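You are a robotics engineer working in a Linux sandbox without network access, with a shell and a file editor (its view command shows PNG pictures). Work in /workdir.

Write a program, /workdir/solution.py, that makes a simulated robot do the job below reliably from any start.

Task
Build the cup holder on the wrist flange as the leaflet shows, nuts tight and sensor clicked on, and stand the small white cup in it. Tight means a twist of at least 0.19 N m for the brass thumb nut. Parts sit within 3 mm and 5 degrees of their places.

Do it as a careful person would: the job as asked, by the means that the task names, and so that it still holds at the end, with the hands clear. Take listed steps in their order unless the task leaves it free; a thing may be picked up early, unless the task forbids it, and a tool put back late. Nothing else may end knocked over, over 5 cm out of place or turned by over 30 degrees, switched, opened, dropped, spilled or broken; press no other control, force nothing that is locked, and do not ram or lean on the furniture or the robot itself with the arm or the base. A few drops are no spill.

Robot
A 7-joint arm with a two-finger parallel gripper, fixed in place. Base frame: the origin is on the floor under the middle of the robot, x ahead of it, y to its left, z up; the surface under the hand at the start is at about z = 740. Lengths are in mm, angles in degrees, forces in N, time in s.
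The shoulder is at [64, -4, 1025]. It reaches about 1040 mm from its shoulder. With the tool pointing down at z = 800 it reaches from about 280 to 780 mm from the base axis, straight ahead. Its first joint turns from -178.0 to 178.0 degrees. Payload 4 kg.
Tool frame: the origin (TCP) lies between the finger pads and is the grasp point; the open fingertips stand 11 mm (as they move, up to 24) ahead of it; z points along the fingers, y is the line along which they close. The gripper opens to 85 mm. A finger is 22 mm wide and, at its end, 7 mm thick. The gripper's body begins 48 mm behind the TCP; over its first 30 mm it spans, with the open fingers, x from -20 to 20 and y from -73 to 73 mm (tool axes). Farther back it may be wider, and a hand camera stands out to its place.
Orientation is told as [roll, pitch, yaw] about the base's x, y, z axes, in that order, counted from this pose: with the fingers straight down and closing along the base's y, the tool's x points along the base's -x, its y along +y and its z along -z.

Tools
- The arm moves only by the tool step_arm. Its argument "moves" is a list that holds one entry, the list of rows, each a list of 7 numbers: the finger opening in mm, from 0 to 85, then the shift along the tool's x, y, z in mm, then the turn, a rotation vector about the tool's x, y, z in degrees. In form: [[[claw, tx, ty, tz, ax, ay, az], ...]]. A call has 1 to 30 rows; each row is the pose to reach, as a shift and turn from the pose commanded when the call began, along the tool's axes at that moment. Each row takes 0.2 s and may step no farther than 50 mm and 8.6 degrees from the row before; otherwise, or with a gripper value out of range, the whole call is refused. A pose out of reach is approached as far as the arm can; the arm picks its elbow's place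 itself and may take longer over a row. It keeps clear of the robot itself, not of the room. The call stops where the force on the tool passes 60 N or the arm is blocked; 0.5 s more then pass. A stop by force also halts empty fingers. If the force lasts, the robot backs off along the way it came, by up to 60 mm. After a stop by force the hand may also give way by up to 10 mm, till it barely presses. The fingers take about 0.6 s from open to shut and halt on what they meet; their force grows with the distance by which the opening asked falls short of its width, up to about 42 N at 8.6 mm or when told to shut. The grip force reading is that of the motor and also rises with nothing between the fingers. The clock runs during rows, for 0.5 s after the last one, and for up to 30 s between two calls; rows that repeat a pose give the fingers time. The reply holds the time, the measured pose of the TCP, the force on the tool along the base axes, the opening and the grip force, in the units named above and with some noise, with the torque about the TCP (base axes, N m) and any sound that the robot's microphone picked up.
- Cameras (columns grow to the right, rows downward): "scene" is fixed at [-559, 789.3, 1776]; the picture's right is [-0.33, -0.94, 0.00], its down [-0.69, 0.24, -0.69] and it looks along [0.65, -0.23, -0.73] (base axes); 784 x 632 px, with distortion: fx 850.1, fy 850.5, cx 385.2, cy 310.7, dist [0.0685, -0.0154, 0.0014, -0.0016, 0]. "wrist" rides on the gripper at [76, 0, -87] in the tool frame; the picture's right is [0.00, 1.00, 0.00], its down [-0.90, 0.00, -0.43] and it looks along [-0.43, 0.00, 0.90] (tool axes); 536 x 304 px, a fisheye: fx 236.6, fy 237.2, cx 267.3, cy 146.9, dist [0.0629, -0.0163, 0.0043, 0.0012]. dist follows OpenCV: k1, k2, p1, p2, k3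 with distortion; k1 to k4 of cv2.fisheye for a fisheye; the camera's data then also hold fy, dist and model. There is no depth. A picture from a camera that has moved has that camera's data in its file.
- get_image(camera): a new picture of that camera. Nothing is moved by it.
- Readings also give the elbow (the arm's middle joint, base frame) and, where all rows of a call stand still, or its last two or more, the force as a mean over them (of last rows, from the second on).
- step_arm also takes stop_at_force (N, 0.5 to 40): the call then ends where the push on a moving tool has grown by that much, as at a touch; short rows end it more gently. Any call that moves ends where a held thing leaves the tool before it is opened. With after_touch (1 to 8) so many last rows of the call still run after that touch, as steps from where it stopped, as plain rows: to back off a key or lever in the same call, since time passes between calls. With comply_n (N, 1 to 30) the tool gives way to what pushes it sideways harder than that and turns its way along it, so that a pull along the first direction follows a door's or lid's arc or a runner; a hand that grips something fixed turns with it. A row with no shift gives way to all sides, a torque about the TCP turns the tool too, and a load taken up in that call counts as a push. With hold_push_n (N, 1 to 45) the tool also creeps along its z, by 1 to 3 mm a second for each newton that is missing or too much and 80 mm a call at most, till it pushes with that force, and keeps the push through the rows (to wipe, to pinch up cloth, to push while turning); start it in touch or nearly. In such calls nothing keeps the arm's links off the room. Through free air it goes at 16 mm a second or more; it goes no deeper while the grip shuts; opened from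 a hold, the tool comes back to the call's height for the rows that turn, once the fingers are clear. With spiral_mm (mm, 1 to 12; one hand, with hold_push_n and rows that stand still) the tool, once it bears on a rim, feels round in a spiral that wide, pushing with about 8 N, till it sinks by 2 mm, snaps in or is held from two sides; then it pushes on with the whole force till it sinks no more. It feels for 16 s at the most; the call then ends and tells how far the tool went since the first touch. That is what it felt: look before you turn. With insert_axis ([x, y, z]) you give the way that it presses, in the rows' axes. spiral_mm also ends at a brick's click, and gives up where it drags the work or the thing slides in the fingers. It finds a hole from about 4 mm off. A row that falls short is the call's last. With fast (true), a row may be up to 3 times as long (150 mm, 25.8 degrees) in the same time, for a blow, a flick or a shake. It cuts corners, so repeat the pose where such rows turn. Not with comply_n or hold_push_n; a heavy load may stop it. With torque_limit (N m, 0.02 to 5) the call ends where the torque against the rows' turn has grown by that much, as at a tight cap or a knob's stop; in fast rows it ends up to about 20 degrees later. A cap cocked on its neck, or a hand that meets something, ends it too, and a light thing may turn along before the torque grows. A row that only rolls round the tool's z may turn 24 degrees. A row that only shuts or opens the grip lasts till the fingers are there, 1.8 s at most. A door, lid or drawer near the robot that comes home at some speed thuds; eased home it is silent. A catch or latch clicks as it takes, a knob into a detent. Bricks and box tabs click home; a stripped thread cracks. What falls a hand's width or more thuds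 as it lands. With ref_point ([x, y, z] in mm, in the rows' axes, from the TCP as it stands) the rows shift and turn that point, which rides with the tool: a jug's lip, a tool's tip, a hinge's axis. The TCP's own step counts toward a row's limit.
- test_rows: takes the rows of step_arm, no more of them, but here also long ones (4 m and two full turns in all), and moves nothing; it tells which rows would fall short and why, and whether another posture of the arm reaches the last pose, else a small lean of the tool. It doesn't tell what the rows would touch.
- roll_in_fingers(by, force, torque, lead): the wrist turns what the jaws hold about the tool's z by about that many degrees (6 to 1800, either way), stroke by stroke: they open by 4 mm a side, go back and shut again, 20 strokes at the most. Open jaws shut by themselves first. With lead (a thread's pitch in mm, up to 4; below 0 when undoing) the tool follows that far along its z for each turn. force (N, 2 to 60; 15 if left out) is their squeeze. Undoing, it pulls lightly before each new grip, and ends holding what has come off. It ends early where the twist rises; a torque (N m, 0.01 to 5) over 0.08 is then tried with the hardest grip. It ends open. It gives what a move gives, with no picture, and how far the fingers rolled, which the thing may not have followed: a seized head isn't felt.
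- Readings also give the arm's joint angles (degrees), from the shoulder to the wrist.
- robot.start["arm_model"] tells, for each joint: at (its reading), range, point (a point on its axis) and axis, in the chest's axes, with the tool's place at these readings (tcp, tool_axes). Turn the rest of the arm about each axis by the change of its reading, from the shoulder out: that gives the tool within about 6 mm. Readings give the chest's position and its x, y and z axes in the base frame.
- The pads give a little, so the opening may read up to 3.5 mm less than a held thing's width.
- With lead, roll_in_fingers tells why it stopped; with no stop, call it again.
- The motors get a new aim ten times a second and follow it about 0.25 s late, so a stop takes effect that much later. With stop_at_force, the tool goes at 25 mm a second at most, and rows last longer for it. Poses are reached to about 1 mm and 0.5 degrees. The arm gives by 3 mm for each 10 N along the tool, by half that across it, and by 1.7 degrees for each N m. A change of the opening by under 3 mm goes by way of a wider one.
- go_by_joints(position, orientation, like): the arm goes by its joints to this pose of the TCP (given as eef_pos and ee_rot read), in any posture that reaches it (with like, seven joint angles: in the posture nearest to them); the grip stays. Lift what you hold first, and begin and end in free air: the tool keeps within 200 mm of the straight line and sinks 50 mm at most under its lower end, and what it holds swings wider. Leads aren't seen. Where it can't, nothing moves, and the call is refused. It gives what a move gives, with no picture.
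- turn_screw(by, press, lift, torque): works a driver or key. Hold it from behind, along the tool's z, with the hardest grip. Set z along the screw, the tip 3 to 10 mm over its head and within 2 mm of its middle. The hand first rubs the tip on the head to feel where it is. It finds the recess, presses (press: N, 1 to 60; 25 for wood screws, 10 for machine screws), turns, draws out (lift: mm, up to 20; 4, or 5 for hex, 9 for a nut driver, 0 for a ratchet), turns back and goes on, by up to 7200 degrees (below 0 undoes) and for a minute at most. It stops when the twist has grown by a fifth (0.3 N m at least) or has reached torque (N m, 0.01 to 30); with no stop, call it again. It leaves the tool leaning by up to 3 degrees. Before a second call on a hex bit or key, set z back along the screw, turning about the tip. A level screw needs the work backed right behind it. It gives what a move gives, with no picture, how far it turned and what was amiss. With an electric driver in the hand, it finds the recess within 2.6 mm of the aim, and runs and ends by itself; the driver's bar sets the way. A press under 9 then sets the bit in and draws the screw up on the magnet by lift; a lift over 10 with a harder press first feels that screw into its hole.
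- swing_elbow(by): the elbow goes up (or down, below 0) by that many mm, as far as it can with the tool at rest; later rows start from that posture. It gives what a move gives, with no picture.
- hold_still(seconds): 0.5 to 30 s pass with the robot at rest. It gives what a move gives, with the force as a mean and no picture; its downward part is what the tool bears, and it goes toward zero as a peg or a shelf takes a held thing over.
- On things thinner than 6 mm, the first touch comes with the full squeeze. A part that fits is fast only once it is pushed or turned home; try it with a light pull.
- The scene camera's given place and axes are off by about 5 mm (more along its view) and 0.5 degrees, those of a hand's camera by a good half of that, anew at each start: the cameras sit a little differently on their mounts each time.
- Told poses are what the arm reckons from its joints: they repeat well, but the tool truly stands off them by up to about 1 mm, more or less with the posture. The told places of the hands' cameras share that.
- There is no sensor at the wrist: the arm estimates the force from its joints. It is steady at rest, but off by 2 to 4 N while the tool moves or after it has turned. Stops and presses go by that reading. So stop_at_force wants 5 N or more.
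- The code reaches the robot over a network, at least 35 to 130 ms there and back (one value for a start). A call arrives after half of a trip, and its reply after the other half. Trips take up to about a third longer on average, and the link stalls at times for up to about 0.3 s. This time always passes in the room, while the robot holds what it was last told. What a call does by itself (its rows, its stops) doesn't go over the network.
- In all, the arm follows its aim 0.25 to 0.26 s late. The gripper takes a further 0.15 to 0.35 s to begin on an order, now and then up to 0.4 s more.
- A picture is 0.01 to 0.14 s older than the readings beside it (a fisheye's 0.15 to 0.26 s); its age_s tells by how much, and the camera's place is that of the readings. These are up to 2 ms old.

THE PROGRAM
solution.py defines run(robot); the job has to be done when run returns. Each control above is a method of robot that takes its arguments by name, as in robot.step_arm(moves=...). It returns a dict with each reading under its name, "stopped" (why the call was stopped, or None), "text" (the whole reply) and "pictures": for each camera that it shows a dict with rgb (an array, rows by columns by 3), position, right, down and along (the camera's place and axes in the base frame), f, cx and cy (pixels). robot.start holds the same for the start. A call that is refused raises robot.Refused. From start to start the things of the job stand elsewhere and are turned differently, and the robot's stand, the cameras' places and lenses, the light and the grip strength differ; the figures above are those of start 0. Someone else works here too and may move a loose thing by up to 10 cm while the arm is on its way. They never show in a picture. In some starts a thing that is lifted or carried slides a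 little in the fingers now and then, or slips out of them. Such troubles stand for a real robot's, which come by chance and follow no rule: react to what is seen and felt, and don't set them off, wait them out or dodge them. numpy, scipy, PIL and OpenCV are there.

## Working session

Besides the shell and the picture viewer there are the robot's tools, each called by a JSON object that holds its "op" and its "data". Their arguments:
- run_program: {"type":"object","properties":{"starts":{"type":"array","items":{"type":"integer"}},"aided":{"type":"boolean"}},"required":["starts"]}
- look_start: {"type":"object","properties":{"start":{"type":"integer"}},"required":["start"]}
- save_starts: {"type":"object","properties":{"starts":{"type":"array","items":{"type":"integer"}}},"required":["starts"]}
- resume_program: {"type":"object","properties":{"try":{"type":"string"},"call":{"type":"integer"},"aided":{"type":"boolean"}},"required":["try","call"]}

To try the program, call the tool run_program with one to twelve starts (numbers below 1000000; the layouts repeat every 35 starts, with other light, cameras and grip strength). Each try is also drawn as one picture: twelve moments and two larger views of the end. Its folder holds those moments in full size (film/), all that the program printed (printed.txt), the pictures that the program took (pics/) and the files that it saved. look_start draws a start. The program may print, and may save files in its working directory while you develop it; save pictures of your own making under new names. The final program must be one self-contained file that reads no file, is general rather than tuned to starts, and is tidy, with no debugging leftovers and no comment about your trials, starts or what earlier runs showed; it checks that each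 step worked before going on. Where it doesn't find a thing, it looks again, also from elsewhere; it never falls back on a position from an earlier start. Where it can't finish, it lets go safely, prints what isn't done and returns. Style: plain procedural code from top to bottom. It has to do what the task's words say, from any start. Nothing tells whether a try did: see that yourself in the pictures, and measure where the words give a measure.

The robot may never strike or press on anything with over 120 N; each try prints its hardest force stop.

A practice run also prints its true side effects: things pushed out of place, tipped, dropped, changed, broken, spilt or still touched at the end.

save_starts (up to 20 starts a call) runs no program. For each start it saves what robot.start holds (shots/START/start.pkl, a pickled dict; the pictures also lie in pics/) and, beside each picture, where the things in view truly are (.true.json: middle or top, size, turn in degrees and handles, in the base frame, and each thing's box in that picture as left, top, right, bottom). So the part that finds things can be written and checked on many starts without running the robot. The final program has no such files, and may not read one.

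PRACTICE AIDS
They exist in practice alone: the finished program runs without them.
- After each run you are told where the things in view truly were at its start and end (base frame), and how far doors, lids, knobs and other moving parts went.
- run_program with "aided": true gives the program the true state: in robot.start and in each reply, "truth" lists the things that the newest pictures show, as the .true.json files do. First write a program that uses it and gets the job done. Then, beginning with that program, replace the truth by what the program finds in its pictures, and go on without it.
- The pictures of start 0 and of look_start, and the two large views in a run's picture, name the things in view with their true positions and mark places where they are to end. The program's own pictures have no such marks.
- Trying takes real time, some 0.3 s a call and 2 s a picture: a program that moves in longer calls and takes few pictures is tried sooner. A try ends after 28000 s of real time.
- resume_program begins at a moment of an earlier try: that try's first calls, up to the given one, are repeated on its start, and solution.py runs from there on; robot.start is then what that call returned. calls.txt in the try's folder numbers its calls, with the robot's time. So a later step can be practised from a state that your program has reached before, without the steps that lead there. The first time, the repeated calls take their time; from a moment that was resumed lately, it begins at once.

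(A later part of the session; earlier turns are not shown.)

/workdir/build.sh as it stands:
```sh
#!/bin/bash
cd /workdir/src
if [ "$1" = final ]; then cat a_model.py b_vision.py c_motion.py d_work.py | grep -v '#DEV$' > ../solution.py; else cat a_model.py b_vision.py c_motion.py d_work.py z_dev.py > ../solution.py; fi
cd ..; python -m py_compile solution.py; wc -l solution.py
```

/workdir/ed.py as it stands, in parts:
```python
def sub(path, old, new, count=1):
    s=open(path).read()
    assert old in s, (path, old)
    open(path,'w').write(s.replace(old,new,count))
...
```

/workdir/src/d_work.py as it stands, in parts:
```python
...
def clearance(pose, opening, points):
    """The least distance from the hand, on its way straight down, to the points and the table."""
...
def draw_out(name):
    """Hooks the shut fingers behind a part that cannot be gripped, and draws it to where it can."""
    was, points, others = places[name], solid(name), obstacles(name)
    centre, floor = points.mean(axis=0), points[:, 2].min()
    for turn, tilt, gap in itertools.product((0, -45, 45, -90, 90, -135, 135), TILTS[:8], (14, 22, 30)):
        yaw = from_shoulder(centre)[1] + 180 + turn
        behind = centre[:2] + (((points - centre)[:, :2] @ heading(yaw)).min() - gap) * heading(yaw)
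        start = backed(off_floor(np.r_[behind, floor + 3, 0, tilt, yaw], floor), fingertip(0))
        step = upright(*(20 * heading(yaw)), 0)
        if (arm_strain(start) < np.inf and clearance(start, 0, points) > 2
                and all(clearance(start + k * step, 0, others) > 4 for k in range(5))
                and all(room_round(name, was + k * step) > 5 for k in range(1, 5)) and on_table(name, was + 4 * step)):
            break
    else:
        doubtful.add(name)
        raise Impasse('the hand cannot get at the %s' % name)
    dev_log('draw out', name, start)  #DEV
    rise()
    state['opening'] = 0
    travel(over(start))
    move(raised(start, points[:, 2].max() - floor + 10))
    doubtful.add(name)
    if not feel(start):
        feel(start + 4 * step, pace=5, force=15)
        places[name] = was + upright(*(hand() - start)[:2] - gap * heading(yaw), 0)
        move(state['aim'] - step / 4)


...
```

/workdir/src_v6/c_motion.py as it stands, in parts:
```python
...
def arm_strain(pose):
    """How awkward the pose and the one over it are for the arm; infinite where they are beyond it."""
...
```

```bash
cd /workdir && cat src/a_model.py src/b_vision.py
```

```text
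"""Builds the cup holder on the tool stand's flange and stands the cup in it.

Lengths are in mm, angles in degrees. A pose is (x, y, z, roll, pitch, yaw) in the base frame. A thing's
origin is the middle of its underside; the hand's is the TCP, with all angles 0 when it points down.
"""
import itertools
import re

import cv2
import numpy as np
from scipy.optimize import least_squares
from scipy.spatial import cKDTree
from scipy.spatial.transform import Rotation

TABLE = 740.0  # height of the table
TIGHT = 0.19  # twist of a tight nut, in N m
SWING = 95  # bearing beyond which the arm comes near the mast on its own stand
DOWN = np.diag([-1.0, 1.0, -1.0])
UP = np.array([0.0, 0.0, 1.0])

state = {}
places = {}
mounted = []
doubtful = set()


# ---------------------------------------------------------------- geometry

def axes(pose):
    (ca, cb, cc), (sa, sb, sc) = heading(pose[3:]).tolist()
    return np.array([[cb * cc, sa * sb * cc - ca * sc, ca * sb * cc + sa * sc],
                     [cb * sc, sa * sb * sc + ca * cc, ca * sb * sc - sa * cc],
                     [-sb, sa * cb, ca * cb]])


def pose_of(point, matrix):
    angles = np.arctan2([matrix[2, 1], -matrix[2, 0], matrix[1, 0]],
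                        [matrix[2, 2], np.hypot(matrix[0, 0], matrix[1, 0]), matrix[0, 0]])
    return np.concatenate([point, np.degrees(angles)])


def put(pose, points):
    return np.asarray(points) @ axes(pose).T + pose[:3]


def compose(pose, local):
    return pose_of(put(pose, local[:3]), axes(pose) @ axes(local))


def inverse(pose):
    return pose_of(-axes(pose).T @ pose[:3], axes(pose).T)


def upright(x, y, z, yaw=0.0):
    return np.array([x, y, z, 0, 0, yaw], float)


def raised(pose, height):
    return pose + upright(0, 0, height)


def heading(angle):
    return np.array([np.cos(np.radians(angle)), np.sin(np.radians(angle))])


def bearing(vector):
    return np.degrees(np.arctan2(vector[1], vector[0]))


def wrap(angle):
    return (angle + 180) % 360 - 180


def apart(a, b):
    return np.hypot(a[0] - b[0], a[1] - b[1])


def ring(radius, z, x=0.0, y=0.0, n=24):
    return np.c_[(radius * heading(np.arange(n) * 360 / n)).T + [x, y], np.full(n, z)]


def line(start, end, n):
    return np.linspace(start, end, 2 * n + 1)[1::2]


def frame(half_x, half_y, z, n=8):
    corners = [(half_x, -half_y, z), (half_x, half_y, z), (-half_x, half_y, z), (-half_x, -half_y, z)]
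    return np.vstack([line(corners[i - 1], corners[i], n) for i in range(4)])


def slab(x0, x1, y0, y1, z, gap=6):
    xs, ys = (np.linspace(a, b, int((b - a) / gap) + 2) for a, b in ((x0, x1), (y0, y1)))
    return np.array(list(itertools.product(xs, ys, [z])))


def disc(radius, z, x=0.0):
    return np.vstack([ring(r, z, x, n=int(r * 1.5) + 6) for r in np.arange(radius, 0, -7)])


def lathe(profile):
    """Points on the skin of a round thing."""
    corners = np.array([(1, profile[0][1])] + profile + [(1, profile[-1][1])], float)
    steps = np.vstack([np.linspace(a, b, int(apart(a, b) / 7) + 2)[1:] for a, b in zip(corners, corners[1:])])
    return np.vstack([ring(radius, z, n=4 * int(radius / 3 + 1)) for radius, z in steps])


def on_board(points):
    """Points of the leaflet's leaning board, given across it and up it."""
    points = np.asarray(points, float)
    return points[:, :1] * [1, 0, 0] + points[:, 1:2] * [0, 0.454, 0.891]


# ---------------------------------------------------------------- models of the things
# An edge sample is: point, tangent, a face's normal, and the range of that normal's cosine to the
# line of sight in which the edge shows.

def edge(points, tangents, normals=UP, shows=(0.05, 2)):
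    return np.hstack([points] + [np.broadcast_to(a, (len(points), len(np.atleast_2d(a)[0])))
                                 for a in (tangents, normals, shows)])


def rim(radius, z, x=0.0, y=0.0, n=32):
    return edge(ring(radius, z, x, y, n), np.cross(UP, ring(1, 0, n=n)))


def foot(radius, z, x=0.0, n=32):
    return edge(ring(radius, z, x, n=n), np.cross(UP, ring(1, 0, n=n)), ring(1, 0, n=n), (0.15, 2))


def flanks(radius, heights):
    return np.vstack([edge(ring(radius, z, n=72), UP, ring(1, 0, n=72), (-0.045, 0.045)) for z in heights])


def round_edges(profile):
    """The edges of a round thing, for a view from any side."""
    samples = []
    for a, b in zip(profile, profile[1:]):
        for radius, z in (a, b):
            n = int(radius) + 10
            normals = ring(b[1] - a[1], a[0] - b[0], n=n) / apart(a, b)
            samples.append(edge(ring(radius, z, n=n), np.cross(UP, ring(1, 0, n=n)), normals, (0.15, 2)))
        if b[1] > a[1] + 3:
            samples += [flanks(radius, [z]) for radius, z in line(a, b, int(apart(a, b) / 3))]
    return np.vstack(samples)


def ledge(start, end, top, bottom=None, n=8):
    """A straight upper edge, with the thing to its left, and the edge at its foot."""
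    along = np.r_[np.subtract(end, start), 0] / apart(start, end)
    samples = edge(line((*start, top), (*end, top), n), along)
    if bottom is None:
        return samples
    return np.vstack([samples, edge(line((*start, bottom), (*end, bottom), n), along, np.cross(along, UP), (0.15, 2))])


def ledges(half_x, half_y, top, bottom=None, n=10, corner=4):
    x, y, u, v = half_x, half_y, half_x - corner, half_y - corner
    sides = [((x, -v), (x, v)), ((u, y), (-u, y)), ((-x, v), (-x, -v)), ((-u, -y), (u, -y))]
    return np.vstack([ledge(a, b, top, bottom, n) for a, b in sides])


ARM_EDGES = np.vstack([
    ledges(28, 42, 12, 0), rim(6.5, 12, n=16), rim(3.4, 12, y=30, n=12), rim(3.4, 12, y=-30, n=12),
    rim(35, 8, 92, n=40), rim(27.25, 8, 92, n=40), foot(35, 0, 92)])
ARM_EDGES = ARM_EDGES[(abs(ARM_EDGES[:, 0] - 44) > 17) | (abs(ARM_EDGES[:, 1]) > 14)]

EDGES = {
    'stand': np.vstack([rim(45, 80, n=64), rim(6.25, 80), ledges(60, 60, 7.5, n=14)]),
    'pin': np.vstack([rim(4.8, 40, n=20), foot(5.6, 0.5, n=20), flanks(5.9, (5, 11, 17, 23, 29, 35))]),
    'spacer': np.vstack([ledges(42, 28, 12, 0), rim(6.6, 12, n=16), rim(3.5, 12, 30, n=12), rim(3.5, 12, -30, n=12)]),
    'arm': ARM_EDGES,
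    'nut': np.vstack([rim(12.25, 14.6), rim(3, 14.6, n=16), foot(12.25, 4.6)]),
    'sensor': np.vstack([rim(7, 22, n=20), foot(8, 0, n=20), flanks(8, (4, 8, 12, 16))]),
    'liner': np.vstack([rim(29.8, 24, n=40), rim(23.5, 24, n=40)]),
    'cup': np.vstack([rim(28.5, 54.5, n=40), rim(26.25, 54.7, n=48)]),
}

# How a thing looks: (cue, weight, points at which the cue is read).
LOOKS = {
    'stand': [('edge', 0.7, ring(45, 80, n=32)), ('edge', 0.7, frame(60, 60, 7)), ('edge', 0.3, ring(6, 80, n=8)),
              ('edge', 0.2, line((-28, -51, 7), (28, -51, 7), 8)), ('edge', -0.8, ring(18, 80, n=12)),
              ('edge', -0.8, frame(72, 72, 7))],
    'leaflet': [('light', 1, on_board(line((-200, 9), (200, 9), 16))),
                ('light', -1, line((-200, -12, 8), (200, -12, 8), 16)),
                ('light', 1, on_board(list(itertools.product((-203, 203), (9, 60, 120))))),
                ('light', -1, on_board(list(itertools.product((-220, 220), (9, 60, 120))))),
                ('edge', 1, on_board(line((-200, 60), (200, 60), 24))),
                ('edge', -1, line((-200, -20, 8), (200, -20, 8), 16))],
    'block': [('edge', 1, frame(25, 25, 16, 5)), ('edge', 0.3, ring(6, 16, n=8)),
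              ('edge', -0.7, ring(16, 16, n=12)), ('edge', -0.7, frame(36, 36, 16, 5))],
    'arm': [('cream', 0.5, frame(21, 36, 10, 5)), ('cream', 0.5, ring(31, 10, 92, n=16)),
            ('cream', -0.3, ring(19, 10, 92, n=10)), ('cream', -0.3, ring(43, 10, 92, n=16)[np.r_[0:7, 10:16]]),
            ('cream', -0.4, frame(36, 50, 10, 4))],
    'spacer': [('dark', 1, frame(36, 22, 12, 6)), ('dark', -1.5, frame(52, 38, 12, 6)),
               ('edge', 0.5, frame(42, 28, 12, 6)), ('edge', -0.5, frame(52, 38, 12, 6))],
    'cup': [('cream', 0.6, ring(17, 60, n=12)), ('cream', 0.4, ring(7, 72, n=6)), ('cream', -1, ring(36, 54, n=16)),
            ('edge', 0.6, ring(27, 54)), ('edge', -0.6, ring(38, 54))],
    'liner': [('blue', 1, ring(27, 24)), ('blue', -1, ring(39, 24))],
    'nut': [('gleam', 1.2, ring(8, 14, n=12)), ('gleam', -0.4, ring(18, 8, n=16)), ('brass', -1, ring(18, 8, n=16)),
            ('brass', -0.2, ring(1, 14, n=1))],
    'sensor': [('orange', 0.5, ring(4, 8, n=6)), ('orange', 0.5, ring(5, 18, n=6)), ('orange', -1, ring(16, 8, n=12))],
    'pin': [('brass', 1, np.vstack([ring(2, z, n=4) for z in (8, 18, 34)])), ('brass', -1.6, ring(12, 18, n=16))],
}
YAWS = {'spacer': range(0, 180, 5), 'arm': range(0, 360, 4), 'block': range(0, 90, 6)}

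# The round parts: the outline as (radius, height), the rolls at which they can rest, upright first, and
# the cue that shows them when they lie.
PROFILES = {'pin': [(4.8, 0), (6, 1.2), (6, 38.8), (4.8, 40)],
            'nut': [(3, 0), (6, 0), (6, 4.6), (12.25, 4.6), (12.25, 14.6), (3, 14.6)],
            'sensor': [(3, 0), (8, 0), (8, 21.5), (3, 21.5)],
            'liner': [(10, 0), (26, 0), (26.6, 14), (29.8, 14), (29.8, 24), (23.5, 24)],
            'cup': [(19.5, 0), (27, 53), (28.5, 53), (28.5, 54.5), (24, 55), (17, 68), (2, 81)]}
ROLLS = {'pin': (0, 90), 'nut': (0, 90, 180), 'sensor': (0, 90, 180), 'liner': (0, 78, 180), 'cup': (0, 81, 131)}
COLOURS = {'pin': 'gleam', 'nut': 'gleam', 'sensor': 'orange', 'liner': 'blue', 'cup': 'pale'}
FALLEN_EDGES = {kind: round_edges([corner for corner in PROFILES[kind] if corner[1] < 55]) for kind in PROFILES}

# The surfaces that the hand has to keep clear of.
SOLIDS = {
    'stand': np.vstack([slab(-60, 60, -60, 60, 8), ring(72, 11, n=8)[1::2], ring(28, 40), ring(45, 68, n=48),
                        disc(45, 80)]
                       + [ring(3, z, y=y, n=4) for y in (-30, 30) for z in (98, 117)]),
    'leaflet': on_board(slab(-215, 215, 0, 300, 0, 16)),
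    'block': slab(-25, 25, -25, 25, 16),
    'arm': np.vstack([slab(-28, 28, -42, 42, 12), slab(28, 60, -12, 12, 12), ring(35, 8, 92, n=40),
                      ring(28, 8, 92, n=32), ring(35, 0, 92, n=40), ring(2, 20, 44.5, n=4)]),
    'spacer': np.vstack([slab(-42, 42, -28, 28, 12), frame(42, 28, 0)]),
    **{kind: lathe(profile) for kind, profile in PROFILES.items()},
}


def kind_of(name):
    return name.split()[-1]


def solid(name):
    return put(places[name], SOLIDS[kind_of(name)])


def floor_of(kind, pose):
    return put(pose, SOLIDS[kind])[:, 2].min()


def resting(kind, point, roll, yaw):
    """The pose of a thing that rests at that roll, on a level through the point."""
    pose = np.array([*point[:3], roll, 0, yaw], float)
    return raised(pose, point[2] - floor_of(kind, pose))


def roll_of(name, pose=None):
    roll = (places[name] if pose is None else pose)[3]
    return min(ROLLS.get(kind_of(name), [0]), key=lambda rest: abs(wrap(roll - rest)))


def middle(kind, pose):
    return put(pose, PROFILES[kind][-1][1] / 2 * UP)


def turned(kind, pose, roll, yaw):
    """The pose of a round thing that rests in the same place at another roll and yaw."""
    other = resting(kind, floor_of(kind, pose) * UP, roll, yaw)
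    return other + upright(*(middle(kind, pose) - middle(kind, other))[:2], 0)


def lying_look(kind):
    """How a round part looks from above when it lies: its own colour within its outline, and none round it."""
    radii, heights = np.transpose(PROFILES[kind])
    along = line(0, heights[-1], 6)
    widths = np.interp(along, heights, radii)
    gap = 4 + radii.max() / 4
    inner = [(side * width, 0, z) for width, z in zip(widths, along) for side in (-0.6, 0.6)]
    outer = [(side * (width + gap), 0, z) for width, z in zip(widths, along) for side in (-1, 1)]
    outer += [(side * radii.max(), 0, z) for z in (-gap, heights[-1] + gap) for side in (-0.5, 0, 0.5)]
    rest = resting(kind, (0, 0, 0), ROLLS[kind][1], 0)
    return [(COLOURS[kind], weight, put(rest, points) * [1, 1, 0] + round(rest[2]) * UP)
            for weight, points in ((1, inner), (-1.2, outer))]


def fingertip(opening):
    """How far the fingertips stand ahead of the TCP."""
    return np.sqrt(56.7 ** 2 - (opening / 2 - 5.4) ** 2) - 32.2


def finger_boxes(opening):
    """The pad, its joint and the links of one finger, as (low corner, high corner) in tool axes."""
    tip, y = fingertip(opening), opening / 2
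    outer = max(y + 31, 67)
    return np.array([[(-11, y, tip - 38), (11, y + 8, tip)],
                     [(-14, y, tip - 55), (14, y + 31, tip - 38)],
                     [(-20, y - 5, tip - 72), (20, (y + 31 + outer) / 2, tip - 53)],
                     [(-20, 0, -104), (20, outer, min(tip - 72, -48))]])


# Half of the gripper's body, its socket, the camera with its bracket and housing, and the wrist.
HAND_BOXES = np.array([[(-38, 0, -220), (38, 38, -103)], [(-54, 0, -122), (0, 18, -84)],
                       [(62, 0, -116), (98, 14, -83)], [(0, 0, -128), (70, 10, -105)],
                       [(0, 0, -165), (77, 50, -142)], [(-55, 0, -370), (55, 55, -220)]], float)


# ---------------------------------------------------------------- vision

def camera(view, mount=None):
    """Place and axes of the wrist camera, corrected for the way it sits on its mount."""
    mount = state['mount'] if mount is None else mount
    matrix = view['axes'] @ Rotation.from_rotvec(mount[3:], degrees=True).as_matrix()
    return view['position'] + view['axes'] @ mount[:3], matrix


def project(view, points, mount=None):
    position, matrix = camera(view, mount)
    local = (points - position) @ matrix
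    radius = np.hypot(local[..., 0], local[..., 1]) + 1e-9
    angle = np.minimum(np.arctan2(radius, local[..., 2]), 1.5)
    scale = angle * np.polyval([*view['dist'][::-1], 1], angle ** 2) / radius
    return local[..., :2] * scale[..., None] * [view['f'], view['fy']] + [view['cx'], view['cy']]


def sample(image, pixels):
    pixels = np.atleast_2d(pixels).astype(np.float32)
    return cv2.remap(image, np.atleast_2d(pixels[..., 0]), np.atleast_2d(pixels[..., 1]), cv2.INTER_LINEAR)


def make_view(picture, pose, opening):
    u, _, v = np.linalg.svd(np.array([picture[key] for key in ('right', 'down', 'along')], float).T)
    return dict(picture, axes=u @ v, rgb=picture['rgb'].astype(np.float32), hand=pose, opening=opening)


def ramp(value, zero, one):
    return np.clip((value - zero) / (one - zero), 0, 1)


def cues(view):
    """Maps of colour, lightness and edges, all taken against the table's own colour."""
    if 'cues' not in view:
        image = (cv2.GaussianBlur(view['rgb'], (0, 0), 0.7) + 2) / state['table colour']
        red, green, blue = cv2.split(image.astype(np.float32))
        warmth = (red - blue) / (red + blue)
        hue = (red - green) / np.maximum(red - blue, 0.01)
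        light = np.log((red + green + blue) / 3)
        slope = np.hypot(cv2.Sobel(light, -1, 1, 0), cv2.Sobel(light, -1, 0, 1)) / 8
        brass = ramp(warmth, 0.14, 0.3) * ramp(hue, 0.52, 0.42)
        glare = ramp(view['rgb'][..., :2].min(axis=2), 225, 245) * ramp(light - cv2.blur(light, (31, 31)), 0, 0.08)
        view['cues'] = {
            'brass': brass,
            'gleam': np.maximum(brass, 0.8 * glare),
            'orange': ramp(warmth, 0.12, 0.3) * ramp(hue, 0.42, 0.52),
            'green': ramp((green - red) / (green + red), -0.28, -0.12),
            'pale': np.maximum(ramp(light, 0.1, 0.3), ramp(warmth, 0.04, 0.1)) * ramp(warmth, 0.36, 0.26),
            'blue': ramp(warmth, -0.1, -0.3),
            'dark': ramp(light, -0.08, -0.5) * ramp(abs(warmth), 0.25, 0.1),
            'cream': 0.6 * ramp(warmth, 0.02, 0.11) * ramp(warmth, 0.36, 0.26) + np.clip(2 * light, -0.3, 0.7),
            'light': np.clip(3 * light, -0.6, 1.5),
            'edge': cv2.GaussianBlur(slope ** 2 / (slope ** 2 + 0.02 ** 2), (0, 0), 1.0)}
    return view['cues']


def open_sight(view, hiding=()):
    """A map that is 1 where neither the fingers nor one of the named things stand in the picture."""
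    rows, columns = np.indices(view['rgb'].shape[:2])
    sight = (np.hypot(columns - view['cx'], rows - view['cy']) < 1.08 * view['f']).astype(np.float32)
    bodies = []
    for box, side in itertools.product(finger_boxes(view['opening']), (-1, 1)):
        corners = np.array(list(itertools.product(*(box + [[-1], [1]]).T))) * [1, side, 1]
        bodies.append(put(view['hand'], corners @ DOWN))
    for name in hiding:
        points = solid(name)
        bodies.append(points[points[:, 2] > TABLE + 30] if name == 'stand' else points)
    for points in bodies:
        cv2.fillConvexPoly(sight, cv2.convexHull(project(view, points).astype(np.int32)), 0)
    return cv2.erode(sight, np.ones((3, 3), np.uint8))


def mosaic(views, sights, cue, origin, size, step, z):
    """A cue's mean over the views on a square grid at height z; nearer views count for more."""
    coarse = (np.arange(size // 4) * 4 + 1.5) * step
    points = np.dstack(np.meshgrid(origin[0] + coarse, origin[1] + coarse) + (np.full((len(coarse),) * 2, z),))
    total, weight = 0, 0.02
    for view, sight in zip(views, sights):
        pixels = cv2.resize(project(view, points).astype(np.float32), (size, size))
        nearness = (350 / np.linalg.norm(points - view['position'], axis=2)) ** 4
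        share = sample(sight, pixels) * cv2.resize(nearness.astype(np.float32), (size, size))
        total, weight = total + share * sample(cues(view)[cue], pixels), weight + share
    return total / weight


def search(looks, views, centre, half, hiding=(), taken=np.zeros((0, 3)), yaws=(0,)):
    """The pose round the centre and on its level that has the looks most, and how much so (about 0 to 1).
    It keeps off the taken points."""
    span = max(abs(points[:, :2]).max() for _, _, points in looks)
    step = 2 if span < 45 else 3 if span < 150 else 5
    margin, inner = int(span * 1.42 / step) + 3, int(half / step / 2) * 4 + 4
    size = (inner + 2 * margin + 3) // 4 * 4
    corner = np.array(centre[:2]) - inner // 2 * step
    sights = [open_sight(view, hiding) for view in views]
    layers = {(cue, z): mosaic(views, sights, cue, corner - margin * step, size, step, centre[2] + z)
              for cue, z in {(cue, z) for cue, _, points in looks for z in points[:, 2]}}
    barred = np.zeros((inner, inner), np.float32)
    for cell in np.rint((taken[abs(taken[:, 2] - centre[2] - 43) < 40, :2] - corner) / step).astype(int).tolist():
        cv2.circle(barred, cell, round(6 / step), 9, -1)
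    best = (-9, None)
    for yaw in yaws:
        score = -barred
        for cue, weight, points in looks:
            cells = np.rint(put(upright(0, 0, 0, yaw), points)[:, :2] / step).astype(int) + margin
            score = score + weight / len(points) * sum(layers[cue, z][j:j + inner, i:i + inner]
                                                       for (i, j), z in zip(cells, points[:, 2]))
        j, i = np.unravel_index(np.argmax(cv2.GaussianBlur(score, (0, 0), 0.8)), score.shape)
        if score[j, i] > best[0]:
            best = (score[j, i], upright(*(corner + step * np.array([i, j])), centre[2], yaw))
    return best[1], best[0]


def find_edges(view, sight, samples, pose, mount, reach):
    """For the edge samples in sight: their points, the nearest picture edge, its normal and a weight."""
    points, matrix = put(pose, samples[:, :3]), axes(pose)
    ray = camera(view, mount)[0] - points
    ray = ray @ matrix / np.linalg.norm(ray, axis=1, keepdims=True)
    across = np.linalg.norm(np.cross(ray, samples[:, 3:6]), axis=1) + 1e-9
    facing = (samples[:, 6:9] * ray).sum(1) / across
    pixels = project(view, points, mount)
    shown = (across > 0.15) & (facing > samples[:, 9]) & (facing < samples[:, 10]) & (sample(sight, pixels)[0] > 0.9)
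    along = project(view, points + 0.1 * samples[:, 3:6] @ matrix.T, mount) - pixels
    along /= np.linalg.norm(along, axis=1, keepdims=True) + 1e-9
    normal = along[:, ::-1] * [1, -1]
    offsets = np.arange(-reach - 1, reach + 1.01, 0.25)
    profile = sum(sample(view['rgb'], (pixels + k * along)[:, None] + offsets[:, None] * normal[:, None])
                  for k in (-1, 0, 1)) / 3
    slope = np.linalg.norm(profile[:, 6:] - profile[:, :-6], axis=2)
    before, here, after, offsets = slope[:, :-2], slope[:, 1:-1], slope[:, 2:], offsets[4:-4]
    peaks = here * (here >= before) * (here > after)
    pick = np.arange(len(points)), np.argmax(peaks * np.exp(-0.5 * (offsets / reach) ** 2), axis=1)
    bend = before[pick] - 2 * here[pick] + after[pick] - 1e-6
    offset = offsets[pick[1]] + 0.25 * np.clip(0.5 * (before[pick] - after[pick]) / bend, -1, 1)
    found = pixels + offset[:, None] * normal
    return samples[shown, :3], found[shown], normal[shown], ramp(peaks[pick], 6, 36)[shown] ** 0.5


def fit(samples, views, pose, slack, hiding=(), reaches=(4, 3, 2, 1.5, 1.5), mount_slack=np.zeros(6)):
    """Moves a model onto the pictures' edges. The slack tells how free each number of its pose is, in
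    its own axes. Gives the pose, the camera's mount and the share of the edges in sight that agree."""
    slack = np.r_[slack, mount_slack].astype(float)
    sights = [open_sight(view, hiding) for view in views]

    def unpack(values):
        change = np.zeros(12)
        change[slack > 0] = values
        return compose(pose, change[:6]), state['mount'] + change[6:]

    def misses(values):
        moved, mount = unpack(values)
        return np.concatenate([((project(view, put(moved, points), mount) - pixels) * normal).sum(1) * weight
                               for view, (points, pixels, normal, weight) in zip(views, found)])

    def costs(values):
        scaled = misses(values) / (reach / 4)
        return np.r_[np.sign(scaled) * np.sqrt(np.log1p(scaled ** 2)) * reach / 4, 0.7 * values / slack[slack > 0]]

    values = np.zeros(np.count_nonzero(slack))
    for reach in reaches:
        found = [find_edges(view, sight, samples, *unpack(values), reach) for view, sight in zip(views, sights)]
        values = least_squares(costs, values, max_nfev=8).x
    weights = np.concatenate([f[3] for f in found])
    agree = (weights > 0.3) & (abs(misses(values)) < 0.7 * weights)
    return *unpack(values), agree.sum() / max(len(agree), 12)


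def table_colour(views, centre):
    points = put(upright(*centre[:2], TABLE), slab(-200, 200, -200, 200, 0, 8))
    pixels = [project(view, points) for view in views]
    colours = [sample(view['rgb'], at)[0][sample(open_sight(view), at)[0] > 0.9] for view, at in zip(views, pixels)]
    return np.median(np.vstack(colours), axis=0) + 2
```

```bash
cd /workdir && python - <<'EOF'
from ed import *
sub(D, "if (arm_strain(start) < np.inf and clearance(start, 0, points) > 2", "if (arm_strain(start) + arm_strain(start + 4 * step) < np.inf and clearance(start, 0, points) > 2")
EOF
cat src/z_dev.py; ls runs | tail -5; ls runs/032* | head; diff <(cat src/a_model.py src/b_vision.py src/c_motion.py src/d_work.py | grep -v '#DEV$') final_029.py
```

```text
import pickle, time, sys, traceback
np.set_printoptions(precision=2, suppress=True, linewidth=250)
DEV = dict(f=None, n=0, t0=time.time())
SKIP = ('time_s', 'eef_pos', 'ee_rot', 'wrist_force', 'wrist_torque', 'width', 'gripper_force', 'joint angles', 'elbow', 'chest position', 'chest axes', "joints allow a turn about the tool's z of", 'mean force')


def dev_log(*a):
    if DEV['f'] is None:
        DEV['f'] = open('out.txt', 'w')
    print('#', *a, file=DEV['f'], flush=True)


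def dev_reply(r):
    who = [f.name for f in traceback.extract_stack()[:-2] if f.filename == traceback.extract_stack()[-1].filename][-3:]
    extra = [l for l in r['text'].split('\n') if l.split(':')[0] not in SKIP]
    dev_log('   ', '>'.join(who), r['time_s'], r['eef_pos'], r['ee_rot'], 'F', r['wrist_force'], 'Tz', r['wrist_torque'][2], 'w', r['width'], r['gripper_force'], 'j', [round(r['joint angles'][i]) for i in (2, 4, 5, 6)], extra or '', r.get('stopped') or '', dev_truth(r))


def dev_truth(r):
    held = state.get('held')
    if not held or not r.get('truth'):
        return ''
    key = {'spacer': 'plate'}.get(kind_of(held['name']), kind_of(held['name']))
    ts = [t for t in r['truth'] if t['name'].endswith(key)]
    if not ts:
        return ''
    t = min(ts, key=lambda t: np.linalg.norm(np.array(t['centre']) - hand()[:3]))
    return 'HELD %s %s tilt %d' % (key, np.round(put(inverse(hand()), t['centre']), 1), t['tilt'])


def dev_picture(r):
    DEV['n'] += 1
    assert DEV['n'] < 150, 'too many pictures'
    with open('views.pkl', 'ab') as f:
        pickle.dump(dict(n=DEV['n'], picture=r['pictures']['wrist'], hand=hand(), width=state['reading']['width'], truth=r.get('truth'), mount=state['mount'], held=state['held'], places=dict(places), mounted=list(mounted), colour=state.get('table colour')), f)
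    dev_log('picture', DEV['n'], 'wall %d' % (time.time() - DEV['t0']))
    if r.get('truth'):
        dev_log('      truth', ' '.join('%s%s/%d/%d' % (t['name'].split()[-1], [round(c) for c in t['centre']], t['yaw'], t['tilt']) for t in r['truth'] if apart(t['centre'], hand()) < 130))


def dev_look():
    look()


def dev_yaw():
    return [(t['yaw'], t['centre'][2]) for t in state['reading'].get('truth') or [] if 'nut' in t['name'] and apart(t['centre'], hand()) < 10]
031_start136
032_start113
032_start116
032_start128
032_start136
runs/032_start113:
calls.txt
film
film.png
out.txt
pics
printed.txt
solution.py
views.pkl

823,825c823,824
<     """Follows a thing whose way of resting is known, and notes where it is. Where its looks do not show
<     plainly, its edges have to, in full sight at its last place."""
<     kind, guess = kind_of(name), places[name]
---
>     """Follows a thing whose way of resting is known, and notes where it is."""
>     kind, guess, score = kind_of(name), places[name], 1
827,832c826,827
<         found, score = search(LOOKS[kind], [view], guess, half, screens(TABLE), obstacles(name), YAWS.get(kind, [0]))
<         if score > SURE[kind]:
<             guess = found
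<         else:
<             least_share = 0.75 if in_sight(kind, [view], guess) == 1 else 1
<     pose, share = measure(name, [view], guess)
---
>         guess, score = search(LOOKS[kind], [view], guess, half, screens(TABLE), obstacles(name), YAWS.get(kind, [0]))
>     pose, share = measure(name, [view], guess) if score > SURE[kind] else (guess, 0)
1007c1002
<         if (arm_strain(start) + arm_strain(start + 4 * step) < np.inf and clearance(start, 0, points) > 2
---
>         if (arm_strain(start) < np.inf and clearance(start, 0, points) > 2
1250,1252c1245,1247
< def roll_on(by, margin):
<     """Rolls the nut on in the fingers. Gives True where it stopped against the twist of a tight nut."""
<     reply = note(state['robot'].roll_in_fingers(by=by, lead=1, torque=margin * TIGHT))
---
> def roll_on(by):
>     """Rolls the nut on in the fingers. Gives True where it stopped against the twist that is asked."""
>     reply = note(state['robot'].roll_in_fingers(by=by, lead=1, torque=1.3 * TIGHT))
1269,1270c1264
<     """Runs the nut down till it stops against the twist, wrings it, and sees that it stops once more.
<     The margin over the twist shrinks where the fingers slip before they reach it."""
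---
>     """Runs the nut down till it stops against the twist, wrings it, and sees that it stops once more."""
1275,1276c1269,1270
<     stops = any(roll_on(1800, 1.3) for _ in range(4))
<     for margin in (1.3, 1.3, 1.15, 1.1):
---
>     stops = any(roll_on(1800) for _ in range(4))
>     for _ in range(4):
1278c1272
<         stops += roll_on(720, margin)
---
>         stops += roll_on(720)
```

```bash
cd /workdir && sed -n 275,330p src/d_work.py; cat rolls.py ends.py | head -80
```

```text
        holds = [(3 * abs(shift) + less, (*(shift * heading(yaw)), yaw), width, opening - less, shift == 0)
                 for yaw in yaws for less in (0, 7) for shift in ((0, -6, 6) if width < 30 else (0,))]
    for (cost, (x, y, yaw), width, opening, central), tilt in itertools.product(holds, TILTS):
        tips = np.r_[[x, y] - 4 * np.sin(np.radians(tilt)) * heading(yaw), height, 0, tilt, yaw]
        goal = None if central and tilt == 0 else 0
        tips = off_floor(compose(places[name], tips), floor)
        yield cost + abs(tilt) + 60 * (goal == 0), tips, width, opening, yaw, goal


def fallen_grasps(name):
    """The ways to take a part that lies or is upside down; those that turn it up a stage cost less."""
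    kind, roll = kind_of(name), roll_of(name)
    width, opening, _, _, span = GRIPS[kind]
    flank, floor = line(span[0] * UP, span[1] * UP, 10), floor_of(kind, places[name])
    better = ROLLS[kind][ROLLS[kind].index(roll) - 1]
    for spin in range(0, 360, 20) if roll == 180 else (0, 180) if kind == 'pin' else [0]:
        part = turned(kind, places[name], roll, places[name][5] + spin)
        for side, tilt, goal, less in itertools.product((-90, 90), TILTS, (better, roll), (0, 7)):
            tips = off_floor(backed(np.r_[put(part, flank.mean(axis=0)), 0, tilt, part[5] + side], -8), floor)
            turn = compose(resting(kind, floor * UP, goal, part[5]), inverse(part))
            after = compose(turn, tips)
            if abs(after[3]) < 1 and -46 < after[4] < 66:
                tips = compose(inverse(turn), off_floor(after, floor))
                on_pad = put(inverse(tips), put(part, flank))
                cover = np.mean((abs(on_pad[:, 0]) < 10) & (on_pad[:, 2] > 1))
                cost = 80 + abs(tilt) if goal == roll else max(-35 - after[4], 0)
                if cover > 0.2:
                    yield cost + less + 30 * (1 - cover), tips, width, opening - less, spin, goal
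    if roll == 90:
        length = PROFILES[kind][-1][1]
        for side, tilt in itertools.product((0, 180), TILTS):
            tips = np.r_[middle(kind, places[name])[:2], floor, 0, tilt, places[name][5] + side]
            yield 110 + abs(tilt), off_floor(tips, floor), length, length + 14, 0, roll


def plan_grasp(name, things=None, barred=()):
    """The handiest grasp that is in reach and keeps the hand clear of everything else, or None."""
    others, best, least = obstacles(name, things), None, np.inf
    ways = fallen_grasps(name) if roll_of(name) else upright_grasps(name)
    for cost, tips, width, opening, spin, goal in sorted(ways, key=lambda way: way[0]):
        if cost >= least:
            break
        pose = backed(tips, fingertip(width))
        cost += arm_strain(pose) + abs(wrap(pose[5] - state['aim'][5])) / 25
        if cost >= least or any(near(pose, bad, 15, 4) for bad in barred):
            continue
        room = clearance(pose, opening, others)
        room = min(room, clearance(pose, width, others)) if room > 1 else room
        cost += 2 * max(9 - room, 0) ** 2
        if room > 1 and cost < least and (opening == 85 or clearance(pose, opening, solid(name)) > 1.5):
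            best, least = dict(pose=pose, width=width, opening=opening, spin=spin, goal=goal, cost=cost), cost
    return best


def draw_out(name):
    """Hooks the shut fingers behind a part that cannot be gripped, and draws it to where it can."""
import sys,glob
for d in sorted(glob.glob('runs/%s_start*'%sys.argv[1])):
    L=[l.split() for l in open(d+'/calls.txt')]
    out=[]
    for a,b in zip(L,L[1:]):
        if b[3].startswith('roll'): out.append('%s:%.0fs'%(b[0],float(b[1])-float(a[1])))
    print(d[5:],' '.join(out))
import sys,glob,cv2,numpy as np
ims=[]
for d in sorted(glob.glob('runs/%s_start*'%sys.argv[1])):
    p=sorted(glob.glob(d+'/pics/*wrist.png'))[-1]; im=cv2.imread(p)[0:220,158:378]; im=cv2.resize(im,None,fx=1.6,fy=1.6,interpolation=cv2.INTER_CUBIC)
    cv2.putText(im,d.split('_')[-1],(4,16),0,.55,(0,255,255),1); ims.append(im)
while len(ims)%4: ims.append(ims[0]*0)
cv2.imwrite('v/ends.png',np.vstack([np.hstack(ims[i:i+4]) for i in range(0,len(ims),4)]))
```

```bash
cd /workdir && ./build.sh final && python lint.py | grep -v shadows; grep -n "dev_\|DEV\|open(" solution.py; awk 'length>120' solution.py | wc -l; cp solution.py final_033.py
```

```text
1369 solution.py
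unused top set()
long []
0
```

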